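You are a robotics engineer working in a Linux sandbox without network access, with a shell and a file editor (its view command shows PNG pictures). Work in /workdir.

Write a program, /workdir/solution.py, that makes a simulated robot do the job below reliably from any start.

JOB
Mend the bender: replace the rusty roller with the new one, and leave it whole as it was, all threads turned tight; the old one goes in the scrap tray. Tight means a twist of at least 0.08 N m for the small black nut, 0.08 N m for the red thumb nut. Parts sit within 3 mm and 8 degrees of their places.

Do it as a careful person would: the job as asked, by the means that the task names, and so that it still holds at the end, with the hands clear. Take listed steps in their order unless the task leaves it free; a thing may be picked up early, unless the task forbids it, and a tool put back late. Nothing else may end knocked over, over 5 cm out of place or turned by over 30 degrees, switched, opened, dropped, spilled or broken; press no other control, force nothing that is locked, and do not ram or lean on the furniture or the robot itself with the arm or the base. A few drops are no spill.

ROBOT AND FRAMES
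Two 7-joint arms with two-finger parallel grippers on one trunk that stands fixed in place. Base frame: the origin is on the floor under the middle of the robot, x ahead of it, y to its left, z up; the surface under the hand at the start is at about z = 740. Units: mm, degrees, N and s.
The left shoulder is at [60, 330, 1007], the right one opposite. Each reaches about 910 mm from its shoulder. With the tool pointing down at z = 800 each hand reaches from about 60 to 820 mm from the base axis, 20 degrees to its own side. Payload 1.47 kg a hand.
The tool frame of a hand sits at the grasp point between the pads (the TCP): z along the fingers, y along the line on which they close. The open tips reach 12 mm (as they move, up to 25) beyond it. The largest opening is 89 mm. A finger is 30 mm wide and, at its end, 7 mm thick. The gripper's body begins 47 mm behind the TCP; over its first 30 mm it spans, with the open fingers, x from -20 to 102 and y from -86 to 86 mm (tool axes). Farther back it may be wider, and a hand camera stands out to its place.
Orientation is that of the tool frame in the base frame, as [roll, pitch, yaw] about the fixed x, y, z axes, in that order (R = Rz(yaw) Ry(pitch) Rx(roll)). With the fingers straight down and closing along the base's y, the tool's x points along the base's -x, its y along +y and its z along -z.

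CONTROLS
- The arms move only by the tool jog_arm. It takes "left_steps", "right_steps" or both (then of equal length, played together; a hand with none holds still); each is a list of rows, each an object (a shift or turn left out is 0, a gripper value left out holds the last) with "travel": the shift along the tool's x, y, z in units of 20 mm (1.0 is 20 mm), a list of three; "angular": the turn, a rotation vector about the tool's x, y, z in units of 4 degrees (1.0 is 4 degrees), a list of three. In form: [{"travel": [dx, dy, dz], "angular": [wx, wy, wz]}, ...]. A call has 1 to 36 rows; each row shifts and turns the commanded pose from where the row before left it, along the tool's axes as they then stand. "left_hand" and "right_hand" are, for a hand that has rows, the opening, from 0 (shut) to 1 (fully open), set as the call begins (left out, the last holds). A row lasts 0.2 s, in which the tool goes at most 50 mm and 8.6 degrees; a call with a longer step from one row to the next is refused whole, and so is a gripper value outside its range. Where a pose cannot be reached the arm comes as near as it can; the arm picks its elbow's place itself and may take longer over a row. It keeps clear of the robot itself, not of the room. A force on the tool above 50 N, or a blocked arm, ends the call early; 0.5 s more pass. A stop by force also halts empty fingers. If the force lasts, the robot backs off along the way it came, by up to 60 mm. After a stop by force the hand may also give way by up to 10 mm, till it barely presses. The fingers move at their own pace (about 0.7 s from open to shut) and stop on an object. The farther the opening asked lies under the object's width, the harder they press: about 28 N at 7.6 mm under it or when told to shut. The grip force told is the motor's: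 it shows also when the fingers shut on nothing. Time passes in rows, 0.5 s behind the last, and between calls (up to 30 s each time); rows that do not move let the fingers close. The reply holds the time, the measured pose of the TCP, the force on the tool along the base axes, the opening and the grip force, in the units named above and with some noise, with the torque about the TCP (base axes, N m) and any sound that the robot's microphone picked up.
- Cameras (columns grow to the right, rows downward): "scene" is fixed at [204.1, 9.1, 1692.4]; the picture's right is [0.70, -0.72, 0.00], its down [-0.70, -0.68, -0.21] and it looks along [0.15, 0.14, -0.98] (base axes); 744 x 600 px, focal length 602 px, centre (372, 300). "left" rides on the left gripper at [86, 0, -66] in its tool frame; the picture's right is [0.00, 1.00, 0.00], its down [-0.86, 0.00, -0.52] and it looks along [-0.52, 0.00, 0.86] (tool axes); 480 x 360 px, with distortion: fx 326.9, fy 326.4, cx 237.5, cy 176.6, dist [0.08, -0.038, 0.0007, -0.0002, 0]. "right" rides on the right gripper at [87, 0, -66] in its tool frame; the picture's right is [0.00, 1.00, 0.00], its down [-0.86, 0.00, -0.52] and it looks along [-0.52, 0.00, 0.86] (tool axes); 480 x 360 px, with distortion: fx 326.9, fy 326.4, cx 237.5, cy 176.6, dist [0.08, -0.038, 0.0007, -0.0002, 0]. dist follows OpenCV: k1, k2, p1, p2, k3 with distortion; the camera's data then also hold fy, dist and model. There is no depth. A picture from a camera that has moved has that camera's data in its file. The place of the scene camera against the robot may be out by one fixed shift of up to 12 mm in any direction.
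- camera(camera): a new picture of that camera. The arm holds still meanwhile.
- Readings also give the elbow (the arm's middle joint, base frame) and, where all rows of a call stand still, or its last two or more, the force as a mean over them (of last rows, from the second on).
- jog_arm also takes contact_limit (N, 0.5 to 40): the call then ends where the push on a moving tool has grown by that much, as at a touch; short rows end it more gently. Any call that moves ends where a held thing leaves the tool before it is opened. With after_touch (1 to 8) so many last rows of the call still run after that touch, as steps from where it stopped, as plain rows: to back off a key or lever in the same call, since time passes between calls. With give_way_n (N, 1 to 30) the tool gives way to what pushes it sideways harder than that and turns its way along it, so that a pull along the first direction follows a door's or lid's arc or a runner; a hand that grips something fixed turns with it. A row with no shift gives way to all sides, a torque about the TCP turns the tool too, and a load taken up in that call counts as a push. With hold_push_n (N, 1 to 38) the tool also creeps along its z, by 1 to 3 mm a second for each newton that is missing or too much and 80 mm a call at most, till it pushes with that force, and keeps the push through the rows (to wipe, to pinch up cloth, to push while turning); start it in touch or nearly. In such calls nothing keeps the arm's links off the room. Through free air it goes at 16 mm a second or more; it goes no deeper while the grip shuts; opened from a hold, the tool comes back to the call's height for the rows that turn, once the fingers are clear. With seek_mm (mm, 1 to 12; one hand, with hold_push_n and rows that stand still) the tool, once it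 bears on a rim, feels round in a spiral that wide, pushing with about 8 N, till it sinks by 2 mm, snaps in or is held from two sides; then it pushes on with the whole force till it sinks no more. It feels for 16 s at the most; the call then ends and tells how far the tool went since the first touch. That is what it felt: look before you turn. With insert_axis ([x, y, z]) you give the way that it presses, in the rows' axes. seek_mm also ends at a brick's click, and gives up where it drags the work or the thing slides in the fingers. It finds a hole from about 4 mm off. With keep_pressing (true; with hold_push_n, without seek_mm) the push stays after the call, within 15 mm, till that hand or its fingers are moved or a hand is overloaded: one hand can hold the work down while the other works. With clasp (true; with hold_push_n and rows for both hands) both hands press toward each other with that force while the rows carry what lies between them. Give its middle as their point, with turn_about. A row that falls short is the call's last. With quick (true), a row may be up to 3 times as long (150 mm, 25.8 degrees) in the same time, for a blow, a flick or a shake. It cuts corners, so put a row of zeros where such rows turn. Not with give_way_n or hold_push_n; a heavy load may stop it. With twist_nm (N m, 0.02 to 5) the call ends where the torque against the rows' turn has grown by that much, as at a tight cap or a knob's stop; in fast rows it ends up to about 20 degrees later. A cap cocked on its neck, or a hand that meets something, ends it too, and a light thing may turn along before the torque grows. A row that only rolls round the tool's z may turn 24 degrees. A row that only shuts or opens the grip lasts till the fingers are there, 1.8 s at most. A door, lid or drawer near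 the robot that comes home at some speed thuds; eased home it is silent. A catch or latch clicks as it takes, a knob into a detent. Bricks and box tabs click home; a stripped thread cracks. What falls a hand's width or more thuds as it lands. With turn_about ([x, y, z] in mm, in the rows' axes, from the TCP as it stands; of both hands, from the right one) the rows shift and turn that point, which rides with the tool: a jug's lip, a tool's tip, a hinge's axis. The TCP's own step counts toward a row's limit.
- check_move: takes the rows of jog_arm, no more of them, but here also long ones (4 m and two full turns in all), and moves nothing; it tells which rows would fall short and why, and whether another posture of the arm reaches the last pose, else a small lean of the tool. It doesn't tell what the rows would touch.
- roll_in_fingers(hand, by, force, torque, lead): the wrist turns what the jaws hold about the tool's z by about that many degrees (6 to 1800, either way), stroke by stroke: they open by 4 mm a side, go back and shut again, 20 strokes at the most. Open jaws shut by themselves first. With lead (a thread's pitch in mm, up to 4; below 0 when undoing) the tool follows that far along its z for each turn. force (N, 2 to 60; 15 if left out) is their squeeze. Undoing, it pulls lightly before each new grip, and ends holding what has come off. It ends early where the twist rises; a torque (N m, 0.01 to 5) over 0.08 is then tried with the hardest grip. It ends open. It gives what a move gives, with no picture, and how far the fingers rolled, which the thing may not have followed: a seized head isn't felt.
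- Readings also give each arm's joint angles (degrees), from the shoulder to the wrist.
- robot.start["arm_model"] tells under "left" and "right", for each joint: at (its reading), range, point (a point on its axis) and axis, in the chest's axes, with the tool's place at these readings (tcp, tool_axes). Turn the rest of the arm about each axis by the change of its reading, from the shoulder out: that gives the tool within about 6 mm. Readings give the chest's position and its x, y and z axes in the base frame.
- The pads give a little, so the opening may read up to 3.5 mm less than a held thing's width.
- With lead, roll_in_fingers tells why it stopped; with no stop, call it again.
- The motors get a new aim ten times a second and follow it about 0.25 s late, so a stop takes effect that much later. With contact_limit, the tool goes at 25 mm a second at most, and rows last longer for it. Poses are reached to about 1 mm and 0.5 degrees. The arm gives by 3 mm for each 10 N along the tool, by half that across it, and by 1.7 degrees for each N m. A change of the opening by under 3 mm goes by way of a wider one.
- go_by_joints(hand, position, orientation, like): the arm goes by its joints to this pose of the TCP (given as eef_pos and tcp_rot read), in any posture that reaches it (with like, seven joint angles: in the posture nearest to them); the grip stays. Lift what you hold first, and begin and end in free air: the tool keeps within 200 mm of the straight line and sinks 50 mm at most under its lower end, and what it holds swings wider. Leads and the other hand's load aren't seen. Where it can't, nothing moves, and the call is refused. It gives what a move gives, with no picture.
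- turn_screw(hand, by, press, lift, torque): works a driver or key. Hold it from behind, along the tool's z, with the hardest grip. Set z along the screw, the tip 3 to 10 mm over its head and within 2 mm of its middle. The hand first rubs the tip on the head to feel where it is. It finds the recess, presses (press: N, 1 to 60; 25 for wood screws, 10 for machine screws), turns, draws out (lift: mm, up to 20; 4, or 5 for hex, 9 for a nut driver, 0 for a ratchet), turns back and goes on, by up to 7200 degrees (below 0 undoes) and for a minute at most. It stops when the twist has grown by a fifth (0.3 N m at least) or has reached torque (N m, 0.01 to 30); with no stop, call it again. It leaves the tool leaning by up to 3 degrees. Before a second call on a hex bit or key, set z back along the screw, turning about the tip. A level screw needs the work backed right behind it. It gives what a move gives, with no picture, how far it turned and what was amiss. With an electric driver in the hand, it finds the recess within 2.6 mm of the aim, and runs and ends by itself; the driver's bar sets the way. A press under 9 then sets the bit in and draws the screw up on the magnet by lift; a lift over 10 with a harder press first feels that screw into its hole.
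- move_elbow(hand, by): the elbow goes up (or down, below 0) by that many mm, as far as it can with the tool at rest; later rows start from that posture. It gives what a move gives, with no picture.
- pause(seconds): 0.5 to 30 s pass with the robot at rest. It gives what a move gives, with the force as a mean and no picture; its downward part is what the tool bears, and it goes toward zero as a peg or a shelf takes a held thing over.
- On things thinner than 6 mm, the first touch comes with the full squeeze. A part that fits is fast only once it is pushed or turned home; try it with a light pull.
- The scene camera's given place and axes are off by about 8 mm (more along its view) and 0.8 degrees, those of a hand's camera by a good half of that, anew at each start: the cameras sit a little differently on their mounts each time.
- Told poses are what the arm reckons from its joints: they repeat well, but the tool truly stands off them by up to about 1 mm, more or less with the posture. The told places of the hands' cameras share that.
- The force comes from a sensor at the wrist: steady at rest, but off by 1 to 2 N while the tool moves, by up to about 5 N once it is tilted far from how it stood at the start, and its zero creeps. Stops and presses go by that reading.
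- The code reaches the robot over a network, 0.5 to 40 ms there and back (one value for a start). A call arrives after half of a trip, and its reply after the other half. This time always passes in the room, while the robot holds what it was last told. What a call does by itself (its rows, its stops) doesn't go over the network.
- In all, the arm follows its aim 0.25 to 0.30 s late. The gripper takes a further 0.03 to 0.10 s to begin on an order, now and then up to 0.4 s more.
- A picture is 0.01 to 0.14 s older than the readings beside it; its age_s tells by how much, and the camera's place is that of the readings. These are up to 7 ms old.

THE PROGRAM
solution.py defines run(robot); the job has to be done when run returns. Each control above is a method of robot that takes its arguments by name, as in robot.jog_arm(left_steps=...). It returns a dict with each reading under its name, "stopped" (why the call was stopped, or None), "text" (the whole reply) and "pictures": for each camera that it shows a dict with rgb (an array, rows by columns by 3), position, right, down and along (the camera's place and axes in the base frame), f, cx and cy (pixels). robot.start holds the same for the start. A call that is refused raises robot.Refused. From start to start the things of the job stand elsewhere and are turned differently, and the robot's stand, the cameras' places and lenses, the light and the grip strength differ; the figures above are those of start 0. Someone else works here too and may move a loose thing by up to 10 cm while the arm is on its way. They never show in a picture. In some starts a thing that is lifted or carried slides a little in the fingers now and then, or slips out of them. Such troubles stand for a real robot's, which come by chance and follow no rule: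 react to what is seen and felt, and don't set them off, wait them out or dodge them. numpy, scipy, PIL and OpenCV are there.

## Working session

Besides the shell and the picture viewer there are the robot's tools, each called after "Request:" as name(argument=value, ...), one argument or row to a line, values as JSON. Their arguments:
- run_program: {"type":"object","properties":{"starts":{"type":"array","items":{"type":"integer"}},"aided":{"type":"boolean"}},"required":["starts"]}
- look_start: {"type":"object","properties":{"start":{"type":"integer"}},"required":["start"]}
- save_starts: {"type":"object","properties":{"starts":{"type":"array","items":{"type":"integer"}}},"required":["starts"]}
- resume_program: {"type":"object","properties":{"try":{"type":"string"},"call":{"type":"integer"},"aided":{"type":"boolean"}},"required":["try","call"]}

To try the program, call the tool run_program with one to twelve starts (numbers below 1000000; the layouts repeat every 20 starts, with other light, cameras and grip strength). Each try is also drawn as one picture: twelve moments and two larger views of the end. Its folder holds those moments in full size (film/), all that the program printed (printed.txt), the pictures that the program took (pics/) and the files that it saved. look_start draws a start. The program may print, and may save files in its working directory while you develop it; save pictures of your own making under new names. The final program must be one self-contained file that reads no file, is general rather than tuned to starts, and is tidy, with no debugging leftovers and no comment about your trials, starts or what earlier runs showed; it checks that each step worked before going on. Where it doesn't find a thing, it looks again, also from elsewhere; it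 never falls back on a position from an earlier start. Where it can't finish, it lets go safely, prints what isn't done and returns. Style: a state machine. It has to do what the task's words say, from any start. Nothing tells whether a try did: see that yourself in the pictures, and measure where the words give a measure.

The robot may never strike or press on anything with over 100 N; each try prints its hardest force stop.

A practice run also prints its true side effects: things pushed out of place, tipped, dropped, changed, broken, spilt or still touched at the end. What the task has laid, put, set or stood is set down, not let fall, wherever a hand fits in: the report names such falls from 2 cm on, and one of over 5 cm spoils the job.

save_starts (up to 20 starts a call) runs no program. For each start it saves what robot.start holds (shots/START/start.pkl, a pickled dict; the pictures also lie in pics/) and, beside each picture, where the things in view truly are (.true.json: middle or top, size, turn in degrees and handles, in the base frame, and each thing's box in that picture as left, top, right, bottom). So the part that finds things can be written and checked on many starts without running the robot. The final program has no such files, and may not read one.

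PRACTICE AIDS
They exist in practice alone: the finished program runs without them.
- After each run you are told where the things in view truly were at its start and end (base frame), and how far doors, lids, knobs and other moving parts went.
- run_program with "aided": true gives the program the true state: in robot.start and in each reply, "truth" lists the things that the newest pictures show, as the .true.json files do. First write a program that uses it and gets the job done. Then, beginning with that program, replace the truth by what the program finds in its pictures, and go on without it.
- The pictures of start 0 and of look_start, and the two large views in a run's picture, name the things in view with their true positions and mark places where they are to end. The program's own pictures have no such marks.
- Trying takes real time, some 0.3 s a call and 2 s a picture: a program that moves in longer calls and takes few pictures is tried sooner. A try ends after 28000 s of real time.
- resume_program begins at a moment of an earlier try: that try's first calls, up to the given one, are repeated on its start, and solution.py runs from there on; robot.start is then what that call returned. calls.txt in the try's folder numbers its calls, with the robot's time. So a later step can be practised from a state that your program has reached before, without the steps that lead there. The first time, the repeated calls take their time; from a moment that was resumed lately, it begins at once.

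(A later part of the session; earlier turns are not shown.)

Request:
run_program(
  starts=[81,83,84,85,87,90,91,93,95,97],
  aided=true,
)

```text
start 81: the program ran to its end; ended at 798 s after 717 calls; force stops 0; side effects: none; picture: runs/034_start81/film.png
truly, at the start (base frame, mm): new roller middle [438.0, 119.0, 758.0], turned 168.0 degrees; brass guide roller middle [376.0, 53.0, 767.0], turned -90.0 degrees; brass guide roller middle [376.0, -13.0, 767.0], turned -90.0 degrees; crank middle [353.0, -14.0, 805.0], turned -90.0 degrees; white spacer middle [353.0, 20.0, 802.0], turned -90.0 degrees; small black nut middle [376.0, 53.0, 779.0], turned -90.0 degrees; small black nut middle [376.0, -13.0, 779.0], turned -90.0 degrees; red thumb nut middle [353.0, 20.0, 813.0], turned -90.0 degrees; rusty roller middle [353.0, 20.0, 778.0], turned -90.0 degrees; scrap top [307.0, 247.0, 744.0], turned -60.0 degrees; bender leaflet middle [592.0, 131.0, 873.0], turned -91.0 degrees; scrap tray middle [307.0, 247.0, 754.0], turned -60.0 degrees; pickup carton middle [518.0, -290.0, 753.0], turned -86.0 degrees; knob carton middle [433.0, -300.0, 752.0], turned -96.0 degrees; pick carton middle [353.0, -290.0, 749.0], turned -82.0 degrees; wax tin middle [273.0, -300.0, 749.0], turned -90.0 degrees
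truly, at the end (base frame, mm): new roller middle [438.0, 119.0, 758.0], turned 168.0 degrees; brass guide roller middle [376.0, 53.0, 767.0], turned -90.0 degrees; brass guide roller middle [376.0, -13.0, 767.0], turned -90.0 degrees; crank middle [353.0, -14.0, 805.0], turned -90.0 degrees; white spacer middle [353.0, 20.0, 802.0], turned -90.0 degrees; small black nut middle [376.0, 53.0, 779.0], turned -90.0 degrees; small black nut middle [376.0, -13.0, 779.0], turned -90.0 degrees; red thumb nut middle [353.0, 20.0, 813.0], turned -90.0 degrees; rusty roller middle [353.0, 20.0, 778.0], turned -90.0 degrees; scrap top [307.0, 247.0, 744.0], turned -60.0 degrees; bender leaflet middle [592.0, 131.0, 873.0], turned -91.0 degrees; scrap tray middle [307.0, 247.0, 754.0], turned -60.0 degrees; pick carton middle [353.0, -290.0, 749.0], turned -82.0 degrees; wax tin middle [273.0, -300.0, 749.0], turned -90.0 degrees; knob carton middle [433.0, -300.0, 752.0], turned -96.0 degrees; pickup carton middle [518.0, -290.0, 753.0], turned -86.0 degrees
measure_bender: the views of the bender do not agree
Not done: the new roller is not on the post; the rusty roller is not in the tray; the small black nuts are not

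start 83: the program ran to its end; ended at 797 s after 383 calls; force stops 0; side effects: none; picture: runs/034_start83/film.png
truly, at the start (base frame, mm): new roller middle [255.0, -102.0, 758.0], turned 53.0 degrees; brass guide roller middle [376.0, 153.0, 767.0], turned -90.0 degrees; brass guide roller middle [376.0, 87.0, 767.0], turned -90.0 degrees; crank middle [353.0, 85.0, 805.0], turned -90.0 degrees; small black nut middle [376.0, 153.0, 779.0], turned -90.0 degrees; small black nut middle [376.0, 87.0, 779.0], turned -90.0 degrees; red thumb nut middle [353.0, 120.0, 813.0], turned -90.0 degrees; rusty roller middle [353.0, 120.0, 778.0], turned -90.0 degrees; scrap top [353.0, 367.0, 744.0], turned -73.0 degrees; scrap tray middle [353.0, 367.0, 754.0], turned -73.0 degrees; bender leaflet middle [656.0, 227.0, 873.0], turned -92.0 degrees; pickup carton middle [518.0, -190.0, 753.0], turned -86.0 degrees; knob carton middle [433.0, -200.0, 752.0], turned -96.0 degrees; pick carton middle [353.0, -190.0, 749.0], turned -82.0 degrees; wax tin middle [273.0, -200.0, 749.0], turned -90.0 degrees
truly, at the end (base frame, mm): new roller middle [353.0, 120.0, 778.0], turned 90.0 degrees; brass guide roller middle [376.0, 153.0, 767.0], turned -90.0 degrees; brass guide roller middle [376.0, 87.0, 767.0], turned -90.0 degrees; crank middle [353.0, 85.0, 805.0], turned -90.0 degrees; small black nut middle [376.0, 153.0, 779.0], turned -90.0 degrees; small black nut middle [376.0, 87.0, 779.0], turned -90.0 degrees; red thumb nut middle [353.0, 120.0, 813.0], turned -1.0 degrees; rusty roller middle [354.0, 366.0, 762.0], turned -113.0 degrees; scrap top [353.0, 367.0, 744.0], turned -73.0 degrees; scrap tray middle [353.0, 367.0, 754.0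], turned -73.0 degrees; bender leaflet middle [656.0, 227.0, 873.0], turned -92.0 degrees
truly, parts that move: blue card box inner wall turns from 90 (shut) to 0 (open) degrees: 0 at the start, 0 to 0 on the way, 0 at the end; blue card box right front ear turns from 90 (shut) to 0 (open) degrees: -0 at the start, -0 to -0 on the way, -0 at the end; blue card box wall top turns from 90 (shut) to 0 (open) degrees: 0 at the start, 0 to 0 on the way, 0 at the end; blue card box front wall turns from 90 (shut) to 0 (open) degrees: -0 at the start, -0 to -0 on the way, -0 at the end; blue card box left front ear turns from 90 (shut) to 0 (open) degrees: -0 at the start, -0 to -0 on the way, -0 at the end
lift: the held thing left the tool
put_on: the held thing left the tool
put_aside: the held thing left the tool
take: the fingers did not get round the crank
The bender is mended and the rusty roller is in the scrap tray.

start 84: the program ran to its end; ended at 734 s after 393 calls; force stops 0; side effects: none; picture: runs/034_start84/film.png
truly, at the start (base frame, mm): new roller middle [409.0, -29.0, 758.0], turned 178.0 degrees; brass guide roller middle [426.0, 153.0, 767.0], turned -90.0 degrees; brass guide roller middle [426.0, 87.0, 767.0], turned -90.0 degrees; crank middle [403.0, 86.0, 805.0], turned -90.0 degrees; white spacer middle [403.0, 120.0, 802.0], turned -90.0 degrees; small black nut middle [426.0, 153.0, 779.0], turned -90.0 degrees; small black nut middle [426.0, 87.0, 779.0], turned -90.0 degrees; red thumb nut middle [403.0, 120.0, 813.0], turned -90.0 degrees; rusty roller middle [403.0, 120.0, 778.0], turned -90.0 degrees; scrap top [457.0, 304.0, 744.0], turned -108.0 degrees; pick carton middle [403.0, -190.0, 749.0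], turned -82.0 degrees; wax tin middle [323.0, -200.0, 749.0], turned -90.0 degrees; knob carton middle [483.0, -200.0, 752.0], turned -96.0 degrees; scrap tray middle [457.0, 304.0, 754.0], turned -108.0 degrees; pickup carton middle [568.0, -190.0, 753.0], turned -86.0 degrees; blue card box inner wall middle [453.0, -321.0, 741.0], turned to 0.0 degrees (shut 90.0, open 0.0)
truly, at the end (base frame, mm): new roller middle [403.0, 120.0, 778.0], turned -90.0 degrees; brass guide roller middle [426.0, 153.0, 767.0], turned -90.0 degrees; brass guide roller middle [426.0, 87.0, 767.0], turned -90.0 degrees; crank middle [281.0, 344.0, 760.0], turned -90.0 degrees; white spacer middle [520.0, 80.0, 745.0], turned 132.0 degrees; small black nut middle [426.0, 153.0, 779.0], turned -90.0 degrees; small black nut middle [426.0, 87.0, 779.0], turned -90.0 degrees; red thumb nut middle [496.0, 104.0, 746.0], turned 0.0 degrees; rusty roller middle [458.0, 304.0, 762.0], turned -122.0 degrees; scrap top [457.0, 304.0, 744.0], turned -108.0 degrees; scrap tray middle [457.0, 304.0, 754.0], turned -108.0 degrees
truly, parts that move: blue card box inner wall turns from 90 (shut) to 0 (open) degrees: 0 at the start, 0 to 0 on the way, 0 at the end
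put_on: the new roller does not go on the post
put_on: the held thing left the tool
put_aside: there is no free place for the crank
put_aside: no clear pose of the hand is in reach
Not done: the crank is not on the post; the white spacer is not on the post; the red thumb nut is not on the p

start 85: the program ran to its end; ended at 874 s after 437 calls; force stops 0; side effects: none; picture: runs/034_start85/film.png
truly, at the start (base frame, mm): new roller middle [322.0, -108.0, 758.0], turned 178.0 degrees; brass guide roller middle [376.0, 53.0, 767.0], turned -90.0 degrees; brass guide roller middle [376.0, -13.0, 767.0], turned -90.0 degrees; crank middle [353.0, -14.0, 805.0], turned -90.0 degrees; white spacer middle [353.0, 20.0, 802.0], turned -90.0 degrees; small black nut middle [376.0, 53.0, 779.0], turned -90.0 degrees; small black nut middle [376.0, -13.0, 779.0], turned -90.0 degrees; red thumb nut middle [353.0, 20.0, 813.0], turned -90.0 degrees; rusty roller middle [353.0, 20.0, 778.0], turned -90.0 degrees; scrap top [403.0, 243.0, 744.0], turned -111.0 degrees; scrap tray middle [403.0, 243.0, 754.0], turned -111.0 degrees; knob carton middle [433.0, -300.0, 752.0], turned -96.0 degrees; pickup carton middle [518.0, -290.0, 753.0], turned -86.0 degrees; pick carton middle [353.0, -290.0, 749.0], turned -82.0 degrees; bender leaflet middle [638.0, 4.0, 873.0], turned -104.0 degrees; wax tin middle [273.0, -300.0, 749.0], turned -90.0 degrees
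truly, at the end (base frame, mm): new roller middle [353.0, 20.0, 778.0], turned -180.0 degrees; brass guide roller middle [376.0, 53.0, 767.0], turned -90.0 degrees; brass guide roller middle [376.0, -13.0, 767.0], turned -90.0 degrees; crank middle [353.0, -14.0, 805.0], turned -90.0 degrees; white spacer middle [353.0, 20.0, 802.0], turned 90.0 degrees; small black nut middle [376.0, 53.0, 779.0], turned -90.0 degrees; small black nut middle [376.0, -13.0, 779.0], turned -90.0 degrees; red thumb nut middle [353.0, 20.0, 813.0], turned 0.0 degrees; rusty roller middle [401.0, 244.0, 762.0], turned -120.0 degrees; scrap top [403.0, 243.0, 744.0], turned -111.0 degrees; scrap tray middle [403.0, 243.0, 754.0], turned -111.0 degrees; bender leaflet middle [638.0, 4.0, 873.0], turned -104.0 degrees
truly, parts that move: blue card box inner wall turns from 90 (shut) to 0 (open) degrees: 0 at the start, 0 to 0 on the way, 0 at the end
put_on: the new roller has slid in the fingers
put_on: stopped in row 2 (right hand): the held thing left the tool
put_on: the held thing left the tool
put_aside: the held thing left the tool
The bender is mended and the rusty roller is in the scrap tray.

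start 87: the program ran to its end; ended at 778 s after 364 calls; force stops 0; side effects: none; picture: runs/034_start87/film.png
truly, at the start (base frame, mm): new roller middle [310.0, 130.0, 758.0], turned -6.0 degrees; brass guide roller middle [376.0, 53.0, 767.0], turned -90.0 degrees; brass guide roller middle [376.0, -13.0, 767.0], turned -90.0 degrees; crank middle [353.0, -14.0, 805.0], turned -90.0 degrees; white spacer middle [353.0, 20.0, 802.0], turned -90.0 degrees; small black nut middle [376.0, 53.0, 779.0], turned -90.0 degrees; small black nut middle [376.0, -13.0, 779.0], turned -90.0 degrees; red thumb nut middle [353.0, 20.0, 813.0], turned -90.0 degrees; rusty roller middle [353.0, 20.0, 778.0], turned -90.0 degrees; scrap top [304.0, 252.0, 744.0], turned -124.0 degrees; bender leaflet middle [581.0, 146.0, 873.0], turned -92.0 degrees; scrap tray middle [304.0, 252.0, 754.0], turned -124.0 degrees; pick carton middle [353.0, -290.0, 749.0], turned -82.0 degrees; knob carton middle [433.0, -300.0, 752.0], turned -96.0 degrees; pickup carton middle [518.0, -290.0, 753.0], turned -86.0 degrees
truly, at the end (base frame, mm): new roller middle [353.0, 20.0, 778.0], turned 0.0 degrees; brass guide roller middle [376.0, 53.0, 767.0], turned -90.0 degrees; brass guide roller middle [376.0, -13.0, 767.0], turned -90.0 degrees; crank middle [353.0, -14.0, 805.0], turned -90.0 degrees; white spacer middle [353.0, 20.0, 802.0], turned 140.0 degrees; small black nut middle [376.0, 53.0, 779.0], turned -90.0 degrees; small black nut middle [376.0, -13.0, 779.0], turned -90.0 degrees; red thumb nut middle [353.0, 20.0, 813.0], turned -90.0 degrees; rusty roller middle [305.0, 252.0, 762.0], turned -113.0 degrees; scrap top [304.0, 252.0, 744.0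], turned -124.0 degrees; bender leaflet middle [581.0, 146.0, 873.0], turned -92.0 degrees; scrap tray middle [304.0, 252.0, 754.0], turned -124.0 degrees
put_on: the held thing left the tool
put_aside: stopped in row 3 (right hand): the held thing left the tool
The bender is mended and the rusty roller is in the scrap tray.

start 90: the program ran to its end; ended at 1106 s after 589 calls; force stops 0; side effects: none; picture: runs/034_start90/film.png
truly, at the start (base frame, mm): new roller middle [553.0, 51.0, 758.0], turned -75.0 degrees; brass guide roller middle [476.0, 53.0, 767.0], turned -90.0 degrees; brass guide roller middle [476.0, -13.0, 767.0], turned -90.0 degrees; crank middle [453.0, -14.0, 805.0], turned -90.0 degrees; white spacer middle [453.0, 20.0, 802.0], turned -90.0 degrees; small black nut middle [476.0, 53.0, 779.0], turned -90.0 degrees; small black nut middle [476.0, -13.0, 779.0], turned -90.0 degrees; red thumb nut middle [453.0, 20.0, 813.0], turned -90.0 degrees; rusty roller middle [453.0, 20.0, 778.0], turned -90.0 degrees; scrap top [456.0, 249.0, 744.0], turned -109.0 degrees; scrap tray middle [456.0, 249.0, 754.0], turned -109.0 degrees; pick carton middle [453.0, -290.0, 749.0], turned -82.0 degrees; wax tin middle [373.0, -300.0, 749.0], turned -90.0 degrees; knob carton middle [533.0, -300.0, 752.0], turned -96.0 degrees; bender leaflet middle [719.0, 161.0, 873.0], turned -98.0 degrees; pickup carton middle [618.0, -290.0, 753.0], turned -86.0 degrees
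truly, at the end (base frame, mm): new roller middle [453.0, 20.0, 778.0], turned 90.0 degrees; brass guide roller middle [476.0, 53.0, 767.0], turned -90.0 degrees; brass guide roller middle [476.0, -13.0, 767.0], turned -90.0 degrees; crank middle [453.0, -14.0, 805.0], turned -91.0 degrees; white spacer middle [453.0, 20.0, 802.0], turned 149.0 degrees; small black nut middle [476.0, 53.0, 779.0], turned -90.0 degrees; small black nut middle [476.0, -13.0, 779.0], turned -90.0 degrees; red thumb nut middle [453.0, 20.0, 813.0], turned -1.0 degrees; rusty roller middle [457.0, 248.0, 762.0], turned -124.0 degrees; scrap top [456.0, 249.0, 744.0], turned -109.0 degrees; scrap tray middle [456.0, 249.0, 754.0], turned -109.0 degrees; bender leaflet middle [719.0, 161.0, 873.0], turned -98.0 degrees
truly, parts that move: blue card box inner wall turns from 90 (shut) to 0 (open) degrees: 0 at the start, 0 to 0 on the way, 0 at the end; blue card box wall top turns from 90 (shut) to 0 (open) degrees: 0 at the start, 0 to 0 on the way, 0 at the end
put_aside: the held thing left the tool
put_on: the new roller does not go on the post
put_aside: stopped in row 4 (right hand): the held thing left the tool
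put_on: stopped in row 3 (right hand): the held thing left the tool
put_on: stopped in row 2 (right hand): the held thing left the tool
put_on: the held thing left the tool
start_thread: the thumb nut slides over its thread, so it is face down
The bender is mended and the rusty roller is in the scrap tray.

start 91: the program ran to its end; ended at 985 s after 499 calls; force stops 0; side effects: none; picture: runs/034_start91/film.png
truly, at the start (base frame, mm): new roller middle [483.0, 112.0, 758.0], turned 29.0 degrees; brass guide roller middle [376.0, 53.0, 767.0], turned -90.0 degrees; brass guide roller middle [376.0, -13.0, 767.0], turned -90.0 degrees; crank middle [353.0, -15.0, 805.0], turned -90.0 degrees; white spacer middle [353.0, 20.0, 802.0], turned -90.0 degrees; small black nut middle [376.0, 53.0, 779.0], turned -90.0 degrees; small black nut middle [376.0, -13.0, 779.0], turned -90.0 degrees; red thumb nut middle [353.0, 20.0, 813.0], turned -90.0 degrees; rusty roller middle [353.0, 20.0, 778.0], turned -90.0 degrees; scrap top [360.0, 246.0, 744.0], turned -82.0 degrees; scrap tray middle [360.0, 246.0, 754.0], turned -82.0 degrees; bender leaflet middle [668.0, 95.0, 873.0], turned -101.0 degrees; pick carton middle [353.0, -290.0, 749.0], turned -82.0 degrees; knob carton middle [433.0, -300.0, 752.0], turned -96.0 degrees; pickup carton middle [518.0, -290.0, 753.0], turned -86.0 degrees; wax tin middle [273.0, -300.0, 749.0], turned -90.0 degrees
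truly, at the end (base frame, mm): new roller middle [353.0, 20.0, 778.0], turned 0.0 degrees; brass guide roller middle [376.0, 53.0, 767.0], turned -90.0 degrees; brass guide roller middle [376.0, -13.0, 767.0], turned -90.0 degrees; crank middle [353.0, -14.0, 805.0], turned -90.0 degrees; white spacer middle [353.0, 20.0, 802.0], turned 53.0 degrees; small black nut middle [376.0, 53.0, 779.0], turned -90.0 degrees; small black nut middle [376.0, -13.0, 779.0], turned -90.0 degrees; red thumb nut middle [353.0, 20.0, 813.0], turned -14.0 degrees; rusty roller middle [359.0, 246.0, 762.0], turned -117.0 degrees; scrap top [360.0, 246.0, 744.0], turned -82.0 degrees; scrap tray middle [360.0, 246.0, 754.0], turned -82.0 degrees; bender leaflet middle [668.0, 95.0, 873.0], turned -101.0 degrees
put_on: the held thing left the tool
take: the fingers did not get round the crank
put_aside: the held thing left the tool
The bender is mended and the rusty roller is in the scrap tray.

start 93: the program ran to its end; ended at 881 s after 398 calls; force stops 0; side effects: none; picture: runs/034_start93/film.png
truly, at the start (base frame, mm): new roller middle [298.0, 164.0, 758.0], turned 148.0 degrees; brass guide roller middle [426.0, 103.0, 767.0], turned -90.0 degrees; brass guide roller middle [426.0, 37.0, 767.0], turned -90.0 degrees; crank middle [403.0, 36.0, 805.0], turned -90.0 degrees; small black nut middle [426.0, 103.0, 779.0], turned -90.0 degrees; small black nut middle [426.0, 37.0, 779.0], turned -90.0 degrees; red thumb nut middle [403.0, 70.0, 813.0], turned -90.0 degrees; rusty roller middle [403.0, 70.0, 778.0], turned -90.0 degrees; scrap top [436.0, 294.0, 744.0], turned -118.0 degrees; knob carton middle [483.0, -250.0, 752.0], turned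 -96.0 degrees; pickup carton middle [568.0, -240.0, 753.0], turned -86.0 degrees; pick carton middle [403.0, -240.0, 749.0], turned -82.0 degrees; scrap tray middle [436.0, 294.0, 754.0], turned -118.0 degrees; wax tin middle [323.0, -250.0, 749.0], turned -90.0 degrees; bender leaflet middle [727.0, 140.0, 873.0], turned -81.0 degrees; blue card box inner wall middle [453.0, -371.0, 741.0], turned to 0.0 degrees (shut 90.0, open 0.0)
truly, at the end (base frame, mm): new roller middle [403.0, 70.0, 778.0], turned 180.0 degrees; brass guide roller middle [426.0, 103.0, 767.0], turned -90.0 degrees; brass guide roller middle [426.0, 37.0, 767.0], turned -90.0 degrees; crank middle [403.0, 35.0, 805.0], turned -91.0 degrees; small black nut middle [426.0, 103.0, 779.0], turned -90.0 degrees; small black nut middle [426.0, 37.0, 779.0], turned -90.0 degrees; red thumb nut middle [403.0, 70.0, 813.0], turned -91.0 degrees; rusty roller middle [436.0, 294.0, 762.0], turned -146.0 degrees; scrap top [436.0, 294.0, 744.0], turned -118.0 degrees; scrap tray middle [436.0, 294.0, 754.0], turned -118.0 degrees; bender leaflet middle [727.0, 140.0, 873.0], turned -81.0 degrees
truly, parts that move: blue card box inner wall turns from 90 (shut) to 0 (open) degrees: 0 at the start, 0 to 0 on the way, 0 at the end; blue card box wall top turns from 90 (shut) to 0 (open) degrees: 0 at the start, 0 to 0 on the way, 0 at the end; blue card box front wall turns from 90 (shut) to 0 (open) degrees: -0 at the start, -0 to -0 on the way, -0 at the end; blue card box left front ear turns from 90 (shut) to 0 (open) degrees: -0 at the start, -0 to -0 on the way, -0 at the end
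scrap: the arm fell short
put_on: the held thing left the tool
put_aside: the held thing left the tool
The bender is mended and the rusty roller is in the scrap tray.

start 95: the program ran to its end; ended at 890 s after 443 calls; force stops 0; side effects: none; picture: runs/034_start95/film.png
truly, at the start (base frame, mm): new roller middle [717.0, -107.0, 758.0], turned -160.0 degrees; brass guide roller middle [576.0, 53.0, 767.0], turned -90.0 degrees; brass guide roller middle [576.0, -13.0, 767.0], turned -90.0 degrees; crank middle [553.0, -14.0, 805.0], turned -90.0 degrees; white spacer middle [553.0, 20.0, 802.0], turned -90.0 degrees; small black nut middle [576.0, 53.0, 779.0], turned -90.0 degrees; small black nut middle [576.0, -13.0, 779.0], turned -90.0 degrees; red thumb nut middle [553.0, 20.0, 813.0], turned -90.0 degrees; rusty roller middle [553.0, 20.0, 778.0], turned -90.0 degrees; scrap top [614.0, 260.0, 744.0], turned -87.0 degrees; wax tin middle [473.0, -300.0, 749.0], turned -90.0 degrees; pick carton middle [553.0, -290.0, 749.0], turned -82.0 degrees; knob carton middle [633.0, -300.0, 752.0], turned -96.0 degrees; scrap tray middle [614.0, 260.0, 754.0], turned -87.0 degrees; pickup carton middle [718.0, -290.0, 753.0], turned -86.0 degrees; blue card box inner wall middle [603.0, -421.0, 741.0], turned to 0.0 degrees (shut 90.0, open 0.0)
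truly, at the end (base frame, mm): new roller middle [553.0, 20.0, 778.0], turned -180.0 degrees; brass guide roller middle [576.0, 53.0, 767.0], turned -90.0 degrees; brass guide roller middle [576.0, -13.0, 767.0], turned -90.0 degrees; crank middle [553.0, -14.0, 805.0], turned -90.0 degrees; white spacer middle [553.0, 20.0, 802.0], turned -137.0 degrees; small black nut middle [576.0, 53.0, 779.0], turned -90.0 degrees; small black nut middle [576.0, -13.0, 779.0], turned -90.0 degrees; red thumb nut middle [553.0, 20.0, 813.0], turned -46.0 degrees; rusty roller middle [611.0, 257.0, 762.0], turned -133.0 degrees; scrap top [614.0, 260.0, 744.0], turned -87.0 degrees; scrap tray middle [614.0, 260.0, 754.0], turned -87.0 degrees; bender leaflet middle [869.0, 75.0, 873.0], turned -86.0 degrees
truly, parts that move: blue card box inner wall turns from 90 (shut) to 0 (open) degrees: 0 at the start, 0 to 0 on the way, 0 at the end; blue card box right front ear turns from 90 (shut) to 0 (open) degrees: -0 at the start, -0 to -0 on the way, -0 at the end; blue card box wall top turns from 90 (shut) to 0 (open) degrees: 0 at the start, 0 to 0 on the way, 0 at the end; blue card box front wall turns from 90 (shut) to 0 (open) degrees: -0 at the start, -0 to -0 on the way, -0 at the end
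put_on: the held thing left the tool
put_aside: the held thing left the tool
take: the fingers did not get round the white spacer
The bender is mended and the rusty roller is in the scrap tray.

start 97: the program ran to its end; ended at 919 s after 476 calls; force stops 0; side effects: none; picture: runs/034_start97/film.png
truly, at the start (base frame, mm): new roller middle [585.0, -165.0, 758.0], turned 118.0 degrees; brass guide roller middle [576.0, 53.0, 767.0], turned -90.0 degrees; brass guide roller middle [576.0, -13.0, 767.0], turned -90.0 degrees; crank middle [553.0, -15.0, 805.0], turned -90.0 degrees; white spacer middle [553.0, 20.0, 802.0], turned -90.0 degrees; small black nut middle [576.0, 53.0, 779.0], turned -90.0 degrees; small black nut middle [576.0, -13.0, 779.0], turned -90.0 degrees; red thumb nut middle [553.0, 20.0, 813.0], turned -90.0 degrees; rusty roller middle [553.0, 20.0, 778.0], turned -90.0 degrees; scrap top [494.0, 241.0, 744.0], turned -120.0 degrees; scrap tray middle [494.0, 241.0, 754.0], turned -120.0 degrees; wax tin middle [473.0, -300.0, 749.0], turned -90.0 degrees; bender leaflet middle [783.0, 132.0, 873.0], turned -90.0 degrees; pick carton middle [553.0, -290.0, 749.0], turned -82.0 degrees
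truly, at the end (base frame, mm): new roller middle [553.0, 20.0, 778.0], turned 89.0 degrees; brass guide roller middle [576.0, 53.0, 767.0], turned -90.0 degrees; brass guide roller middle [576.0, -13.0, 767.0], turned -90.0 degrees; crank middle [553.0, -15.0, 805.0], turned -91.0 degrees; white spacer middle [553.0, 20.0, 802.0], turned -164.0 degrees; small black nut middle [576.0, 53.0, 779.0], turned -90.0 degrees; small black nut middle [576.0, -13.0, 779.0], turned -90.0 degrees; red thumb nut middle [553.0, 20.0, 813.0], turned -105.0 degrees; rusty roller middle [493.0, 241.0, 762.0], turned -127.0 degrees; scrap top [494.0, 241.0, 744.0], turned -120.0 degrees; bender leaflet middle [783.0, 132.0, 873.0], turned -90.0 degrees; scrap tray middle [494.0, 241.0, 754.0], turned -120.0 degrees
truly, parts that move: blue card box inner wall turns from 90 (shut) to 0 (open) degrees: 0 at the start, 0 to 0 on the way, 0 at the end; blue card box right front ear turns from 90 (shut) to 0 (open) degrees: -0 at the start, -0 to -0 on the way, -0 at the end; blue card box wall top turns from 90 (shut) to 0 (open) degrees: 0 at the start, 0 to 0 on the way, 0 at the end; blue card box front wall turns from 90 (shut) to 0 (open) degrees: -0 at the start, -0 to -0 on the way, -0 at the end
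search: the red thumb nut is not to be seen
scrap: the held thing left the tool
put_on: the held thing left the tool
put_aside: the held thing left the tool
The bender is mended and the rusty roller is in the scrap tray.
```

```bash
cd /workdir; ls; ls dev; wc -l src/*.py; cat dev/build.sh; cat dev/story.py
```

```text
all.txt
dev
pics
runs
shots
solution.py
src
start0
v
base.py
base2.py
base3.py
build.sh
cam.py
corner.py
crop.py
data.py
dims.py
drops.py
e1.py
e10.py
e11.py
e12.py
e2.py
e3.py
e4.py
e5.py
e6.py
e7.py
e8.py
e9.py
fk.py
inject.py
j6.pkl
j6.py
j6b.py
joints.py
lay.py
lib.py
m014.pkl
new_tumbled.py
o.sh
rl.py
s1.py
scan.py
shape.py
shape_probe.py
sheet.py
show.py
src_019
src_024
src_029
src_030
src_033
story.py
sub.py
t1.py
t10.py
t11.py
t12.py
t13.py
t14.py
t15.py
t16.py
t17.py
t18.py
t19.py
t2.py
t20.py
t21.py
t22.py
t23.py
t24.py
t25.py
t3.py
t4.py
t5.py
t6.py
t7.py
t8.py
t9.py
topple.py
wrap.py
   79 src/a_head.py
  172 src/b_shapes.py
  141 src/c_view.py
  246 src/d_fit.py
  185 src/e_hand.py
  176 src/f_bench.py
  772 src/g_job.py
 1771 total
cd /workdir; cat src/*.py > solution.py; [ "$1" = final ] || cat dev/wrap.py >> solution.py; [ "$1" = inject -o "$1" = topple -o "$1" = corner ] && cat dev/$1.py >> solution.py; python3 -c "import solution" && rm -f out.txt; wc -l solution.py
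# the states, setbacks and last truths of a run, in short
import sys,re,glob
for run in sorted(glob.glob('/workdir/runs/'+sys.argv[1])):
    print('==',run.split('/')[-1]); last={}; line=''; n=0
    def flush():
        global last,line
        if line: print(line,'|','; '.join(last.values()))
        last={}
    for l in open(run+'/out.txt',errors='replace'):
        l=l.rstrip()
        m=re.search(r'#(\d+)',l)
        if m: n=int(m.group(1))
        if l.startswith('STATE'):
            flush(); line='#%d %s'%(n,' '.join(l.split()[1:-2]))
        elif l.startswith('!!'): line+=' '+l[:60]
        elif 'TRUTH' in l:
            m=re.match(r'\s*TRUTH (.*?) \[(.*?)\] (\S+) tilt (\d+)',l); last[m.group(1)]='%s %s t%s'%(m.group(1).split()[0],m.group(2).replace('.0','').replace(',',''),m.group(4))
        elif l.strip().startswith('tumbled'):
            m=re.search(r'tilt (\S+) q (\S+)',l); line+=' T(%s,%s)'%m.groups()
    flush()
```

```bash
cd /workdir; cat src/a_head.py src/b_shapes.py
```

```text
"""Mend the fret wire bender: swap the rusty roller for the new one and build it up again.

The right arm does the work and its hand camera does the looking; the left arm is parked.
Lengths are in mm, angles in degrees, poses are 4 x 4 matrices in the base frame.
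"""
import contextlib
import itertools
import math
from dataclasses import dataclass, replace

import cv2
import numpy as np
from scipy import ndimage
from scipy.spatial.transform import Rotation


# ---------------------------------------------------------------- geometry

def turn(axis, angle):
    return Rotation.from_euler(axis, angle, degrees=True).as_matrix()


def pose_of(place, rotation=np.eye(3)):
    pose = np.eye(4)
    pose[:3, :3], pose[:3, 3] = rotation, place
    return pose


def upright(x, y, z, yaw=0.0):
    return pose_of([x, y, z], turn('z', yaw))


def carry(pose, points):
    return np.asarray(points, float) @ pose[:3, :3].T + pose[:3, 3]


def nudged(pose, step):
    """The pose shifted by step[:3] and turned by step[3:], both in its own axes."""
    return pose @ pose_of(step[:3], Rotation.from_rotvec(step[3:], degrees=True).as_matrix())


def shifted(pose, shift):
    return pose_of(pose[:3, 3] + shift, pose[:3, :3])


def raised(pose, rise):
    return shifted(pose, [0, 0, rise])


def yaw_of(pose):
    return math.degrees(math.atan2(pose[1, 0], pose[0, 0]))


def tilt_of(pose):
    return math.degrees(math.acos(np.clip(pose[2, 2], -1, 1)))


def wrap(angle, period=360.0):
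    return (angle + period / 2) % period - period / 2


def heading(angle):
    return np.array([math.cos(math.radians(angle)), math.sin(math.radians(angle)), 0.0])


def hand_axes(yaw, lean=0.0):
    """Fingers down; at yaw 0 the camera is on the robot's side, and lean tips them towards it."""
    return turn('z', yaw) @ np.diag([-1.0, 1.0, -1.0]) @ turn('y', lean)


def unlikeness(a, b):
    """How far two poses are apart, a degree counting about as much as a millimetre."""
    return np.abs(a - b)[:3].max(0) @ [30, 30, 30, 1]


def gap(a, b):
    """Level distance between two points."""
    return math.hypot(a[0] - b[0], a[1] - b[1])


# ---------------------------------------------------------------- shapes

ASKEW = 9.0             # least tilt of a part that does not count as upright
TOPPLED = 60.0          # least tilt from which it does not fall back on its foot


class Block:
    """An upright prism with rounded corners, open at the top if it has a wall.

    A hole only adds its rims to a shape's edges.
    """

    def __init__(self, half_x, half_y, corner, low, high, x=0.0, y=0.0, hole=False, wall=0.0):
        self.core = np.array([half_x - corner, half_y - corner])
        self.middle, self.corner = np.array([x, y], float), corner
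        self.low, self.high, self.hole, self.wall = low, high, hole, wall
        spacing = float(np.clip((half_x + half_y) / 12, 1.0, 4.0))
        count = max(2, round(math.pi / 2 * corner / spacing))
        points, normals = [], []
        for side, sign in enumerate([(1, 1), (-1, 1), (-1, -1), (1, -1)]):
            outward, along = heading(90 * side)[:2], heading(90 * side + 90)[:2]
            half = self.core[(side + 1) % 2]
            for at in np.linspace(-half, half, round(2 * half / spacing) + 2)[1:-1]:
                points.append(outward * (self.core[side % 2] + corner) + along * at)
                normals.append(outward)
            for angle in 90 * (side + (np.arange(count) + 0.5) / count):
                points.append(self.core * sign + corner * heading(angle)[:2])
                normals.append(heading(angle)[:2])
        self.outline, self.normals = np.array(points) + self.middle, np.array(normals)
        self.levels = np.linspace(low, high, max(1, round((high - low) / spacing)) + 2)[1:-1]

    def beside(self, points):
        """Signed distance of points from the block's outline, as seen from above."""
        q = np.abs(points[..., :2] - self.middle) - self.core
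        return np.linalg.norm(np.maximum(q, 0), axis=-1) + np.minimum(q.max(-1), 0) - self.corner

    def distance(self, points):
        """Signed distance of points from the block's skin."""
        side, below = self.beside(points), self.low - points[..., 2]
        solid = np.maximum(side, np.maximum(below, points[..., 2] - self.high))
        return np.maximum(solid, np.minimum(-side, -below) - self.wall) if self.wall else solid

    def rims(self, every=1):
        outline = self.outline[::every]
        return np.vstack([np.c_[outline, np.full(len(outline), z)] for z in (self.low, self.high)])

    def lifted(self, rise):
        halves = self.core + self.corner
        return Block(*halves, self.corner, self.low + rise, self.high + rise, *self.middle, self.hole)

    def edges(self, eye):
        """Points on the rims and on the two contour lines seen from eye, with their tangents."""
        tangents = np.c_[-self.normals[:, 1], self.normals[:, 0], np.zeros(len(self.normals))]
        points = [np.c_[self.outline, np.full(len(self.outline), z)] for z in {self.low, self.high}]
        ways = [tangents] * len(points)
        facing = ((eye[:2] - self.outline) * self.normals).sum(1)
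        for i in np.flatnonzero(facing * np.roll(facing, -1) < 0) if not self.hole else []:
            j = (i + 1) % len(facing)
            share = facing[i] / (facing[i] - facing[j])
            at = self.outline[i] * (1 - share) + self.outline[j] * share
            points.append(np.c_[np.tile(at, (len(self.levels), 1)), self.levels])
            ways.append(np.tile([0.0, 0.0, 1.0], (len(self.levels), 1)))
        return np.vstack(points), np.vstack(ways)


def disc(radius, low, high, x=0.0, y=0.0, hole=False):
    return Block(radius, radius, radius, low, high, x, y, hole)


@dataclass
class Hold:
    """Where the fingertips go on a part, along its x and over its foot, and its width there."""
    along: float
    over: float
    width: float


@dataclass(eq=False)
class Thing:
    """A thing of the job. Its own axes have their origin in its foot, on the axis of its hole."""
    name: str
    colour: str
    blocks: list
    period: float = 0.0        # it looks the same after a turn by this much; 0 if it is round
    holds: tuple = ()          # how it is held; the last one serves when it has toppled
    seat: float = 0.0          # height of its foot over the table when it is home on the post
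    side_tilt: float = 90.0    # its tilt when it lies on its side
    place: str = 'lost'        # post, hand, loose, tray or lost
    pose: np.ndarray = None
    toppled: bool = False

    @property
    def hold(self):
        return self.holds[-1 if self.toppled else 0]

    @property
    def width(self):
        return self.hold.width

    @property
    def body(self):
        return self.blocks, self.pose

    @property
    def is_askew(self):
        return tilt_of(self.pose) > ASKEW

    @property
    def height(self):
        return max(block.high for block in self.blocks)

    @property
    def flip(self):
        """The half turn, in its own axes, that puts its top where its foot was."""
        return pose_of([0, 0, self.height], turn('x', 180))

    @property
    def skin(self):
        """Points on its rims, in its own axes."""
        return np.vstack([block.rims(3) for block in self.blocks if not block.hole])

    @property
    def middle(self):
        """The middle of its lowest block, in its own axes."""
        return np.r_[self.blocks[0].middle, self.blocks[0].high / 2]


PLATE_TOP = 20.0
POST_TOP = 79.0
THREAD_START, PITCH = 73.2, 1.0
TRAY_FLOOR = 4.0
GUIDES = [(22.95, -32.95), (22.95, 32.95)]
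GUIDE_NUT_FOOT, GUIDE_NUT_TOP = 34.5, 43.3


def make_bender():
    blocks = [Block(52.6, 83.5, 3, 0, PLATE_TOP, 3.5)]
    for x, y in GUIDES:
        blocks += [disc(15.7, 20.3, 33.9, x, y), disc(7.6, GUIDE_NUT_FOOT, GUIDE_NUT_TOP, x, y),
                   disc(2.2, 42.8, 42.8, x, y, hole=True)]
    blocks += [disc(3.9, PLATE_TOP, 66), disc(2.7, 66, POST_TOP)]
    return Thing('bender', 'green', blocks, period=360)


def make_tray():
    return Thing('scrap tray', 'yellow', [Block(55, 55, 8, 0, 28, wall=3.5)], period=90)


def make_roller(name, colour):
    blocks = [disc(19.55, 0, 13.8), disc(11.85, 13.8, 26.2), Block(6.9, 6.9, 0.3, 26.2, 35.6),
              disc(4.15, 0, 35.6, hole=True)]
    holds = Hold(0, 28.0, 14.0), Hold(0, -8.0, 39.1)
    return Thing(name, colour, blocks, period=90, holds=holds, seat=20.0, side_tilt=120)


def make_crank():
    blocks = [Block(48.3, 12.7, 12.6, 0, 10, 34.7), disc(8.8, 10, 38, 69.7),
              Block(7.45, 7.45, 0.3, 0, 10, hole=True)]
    holds = Hold(20, 2.0, 25.8), Hold(69.7, 16.0, 17.6)
    return Thing('crank', 'pale', blocks, period=360, holds=holds, seat=46.3, side_tilt=98)


def make_spacer():
    blocks = [disc(10.7, 0.4, 9.6), disc(4.25, 0.4, 9.6, hole=True)]
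    return Thing('white spacer', 'pale', blocks, holds=(Hold(0, 2.5, 21.5),), seat=56.7)


def make_nut():
    blocks = [disc(13.4, 0, 12.8), disc(3.2, 0, 12.8, hole=True)]
    return Thing('red thumb nut', 'red', blocks, holds=(Hold(0, 2.5, 27.3),), seat=67.1)
```

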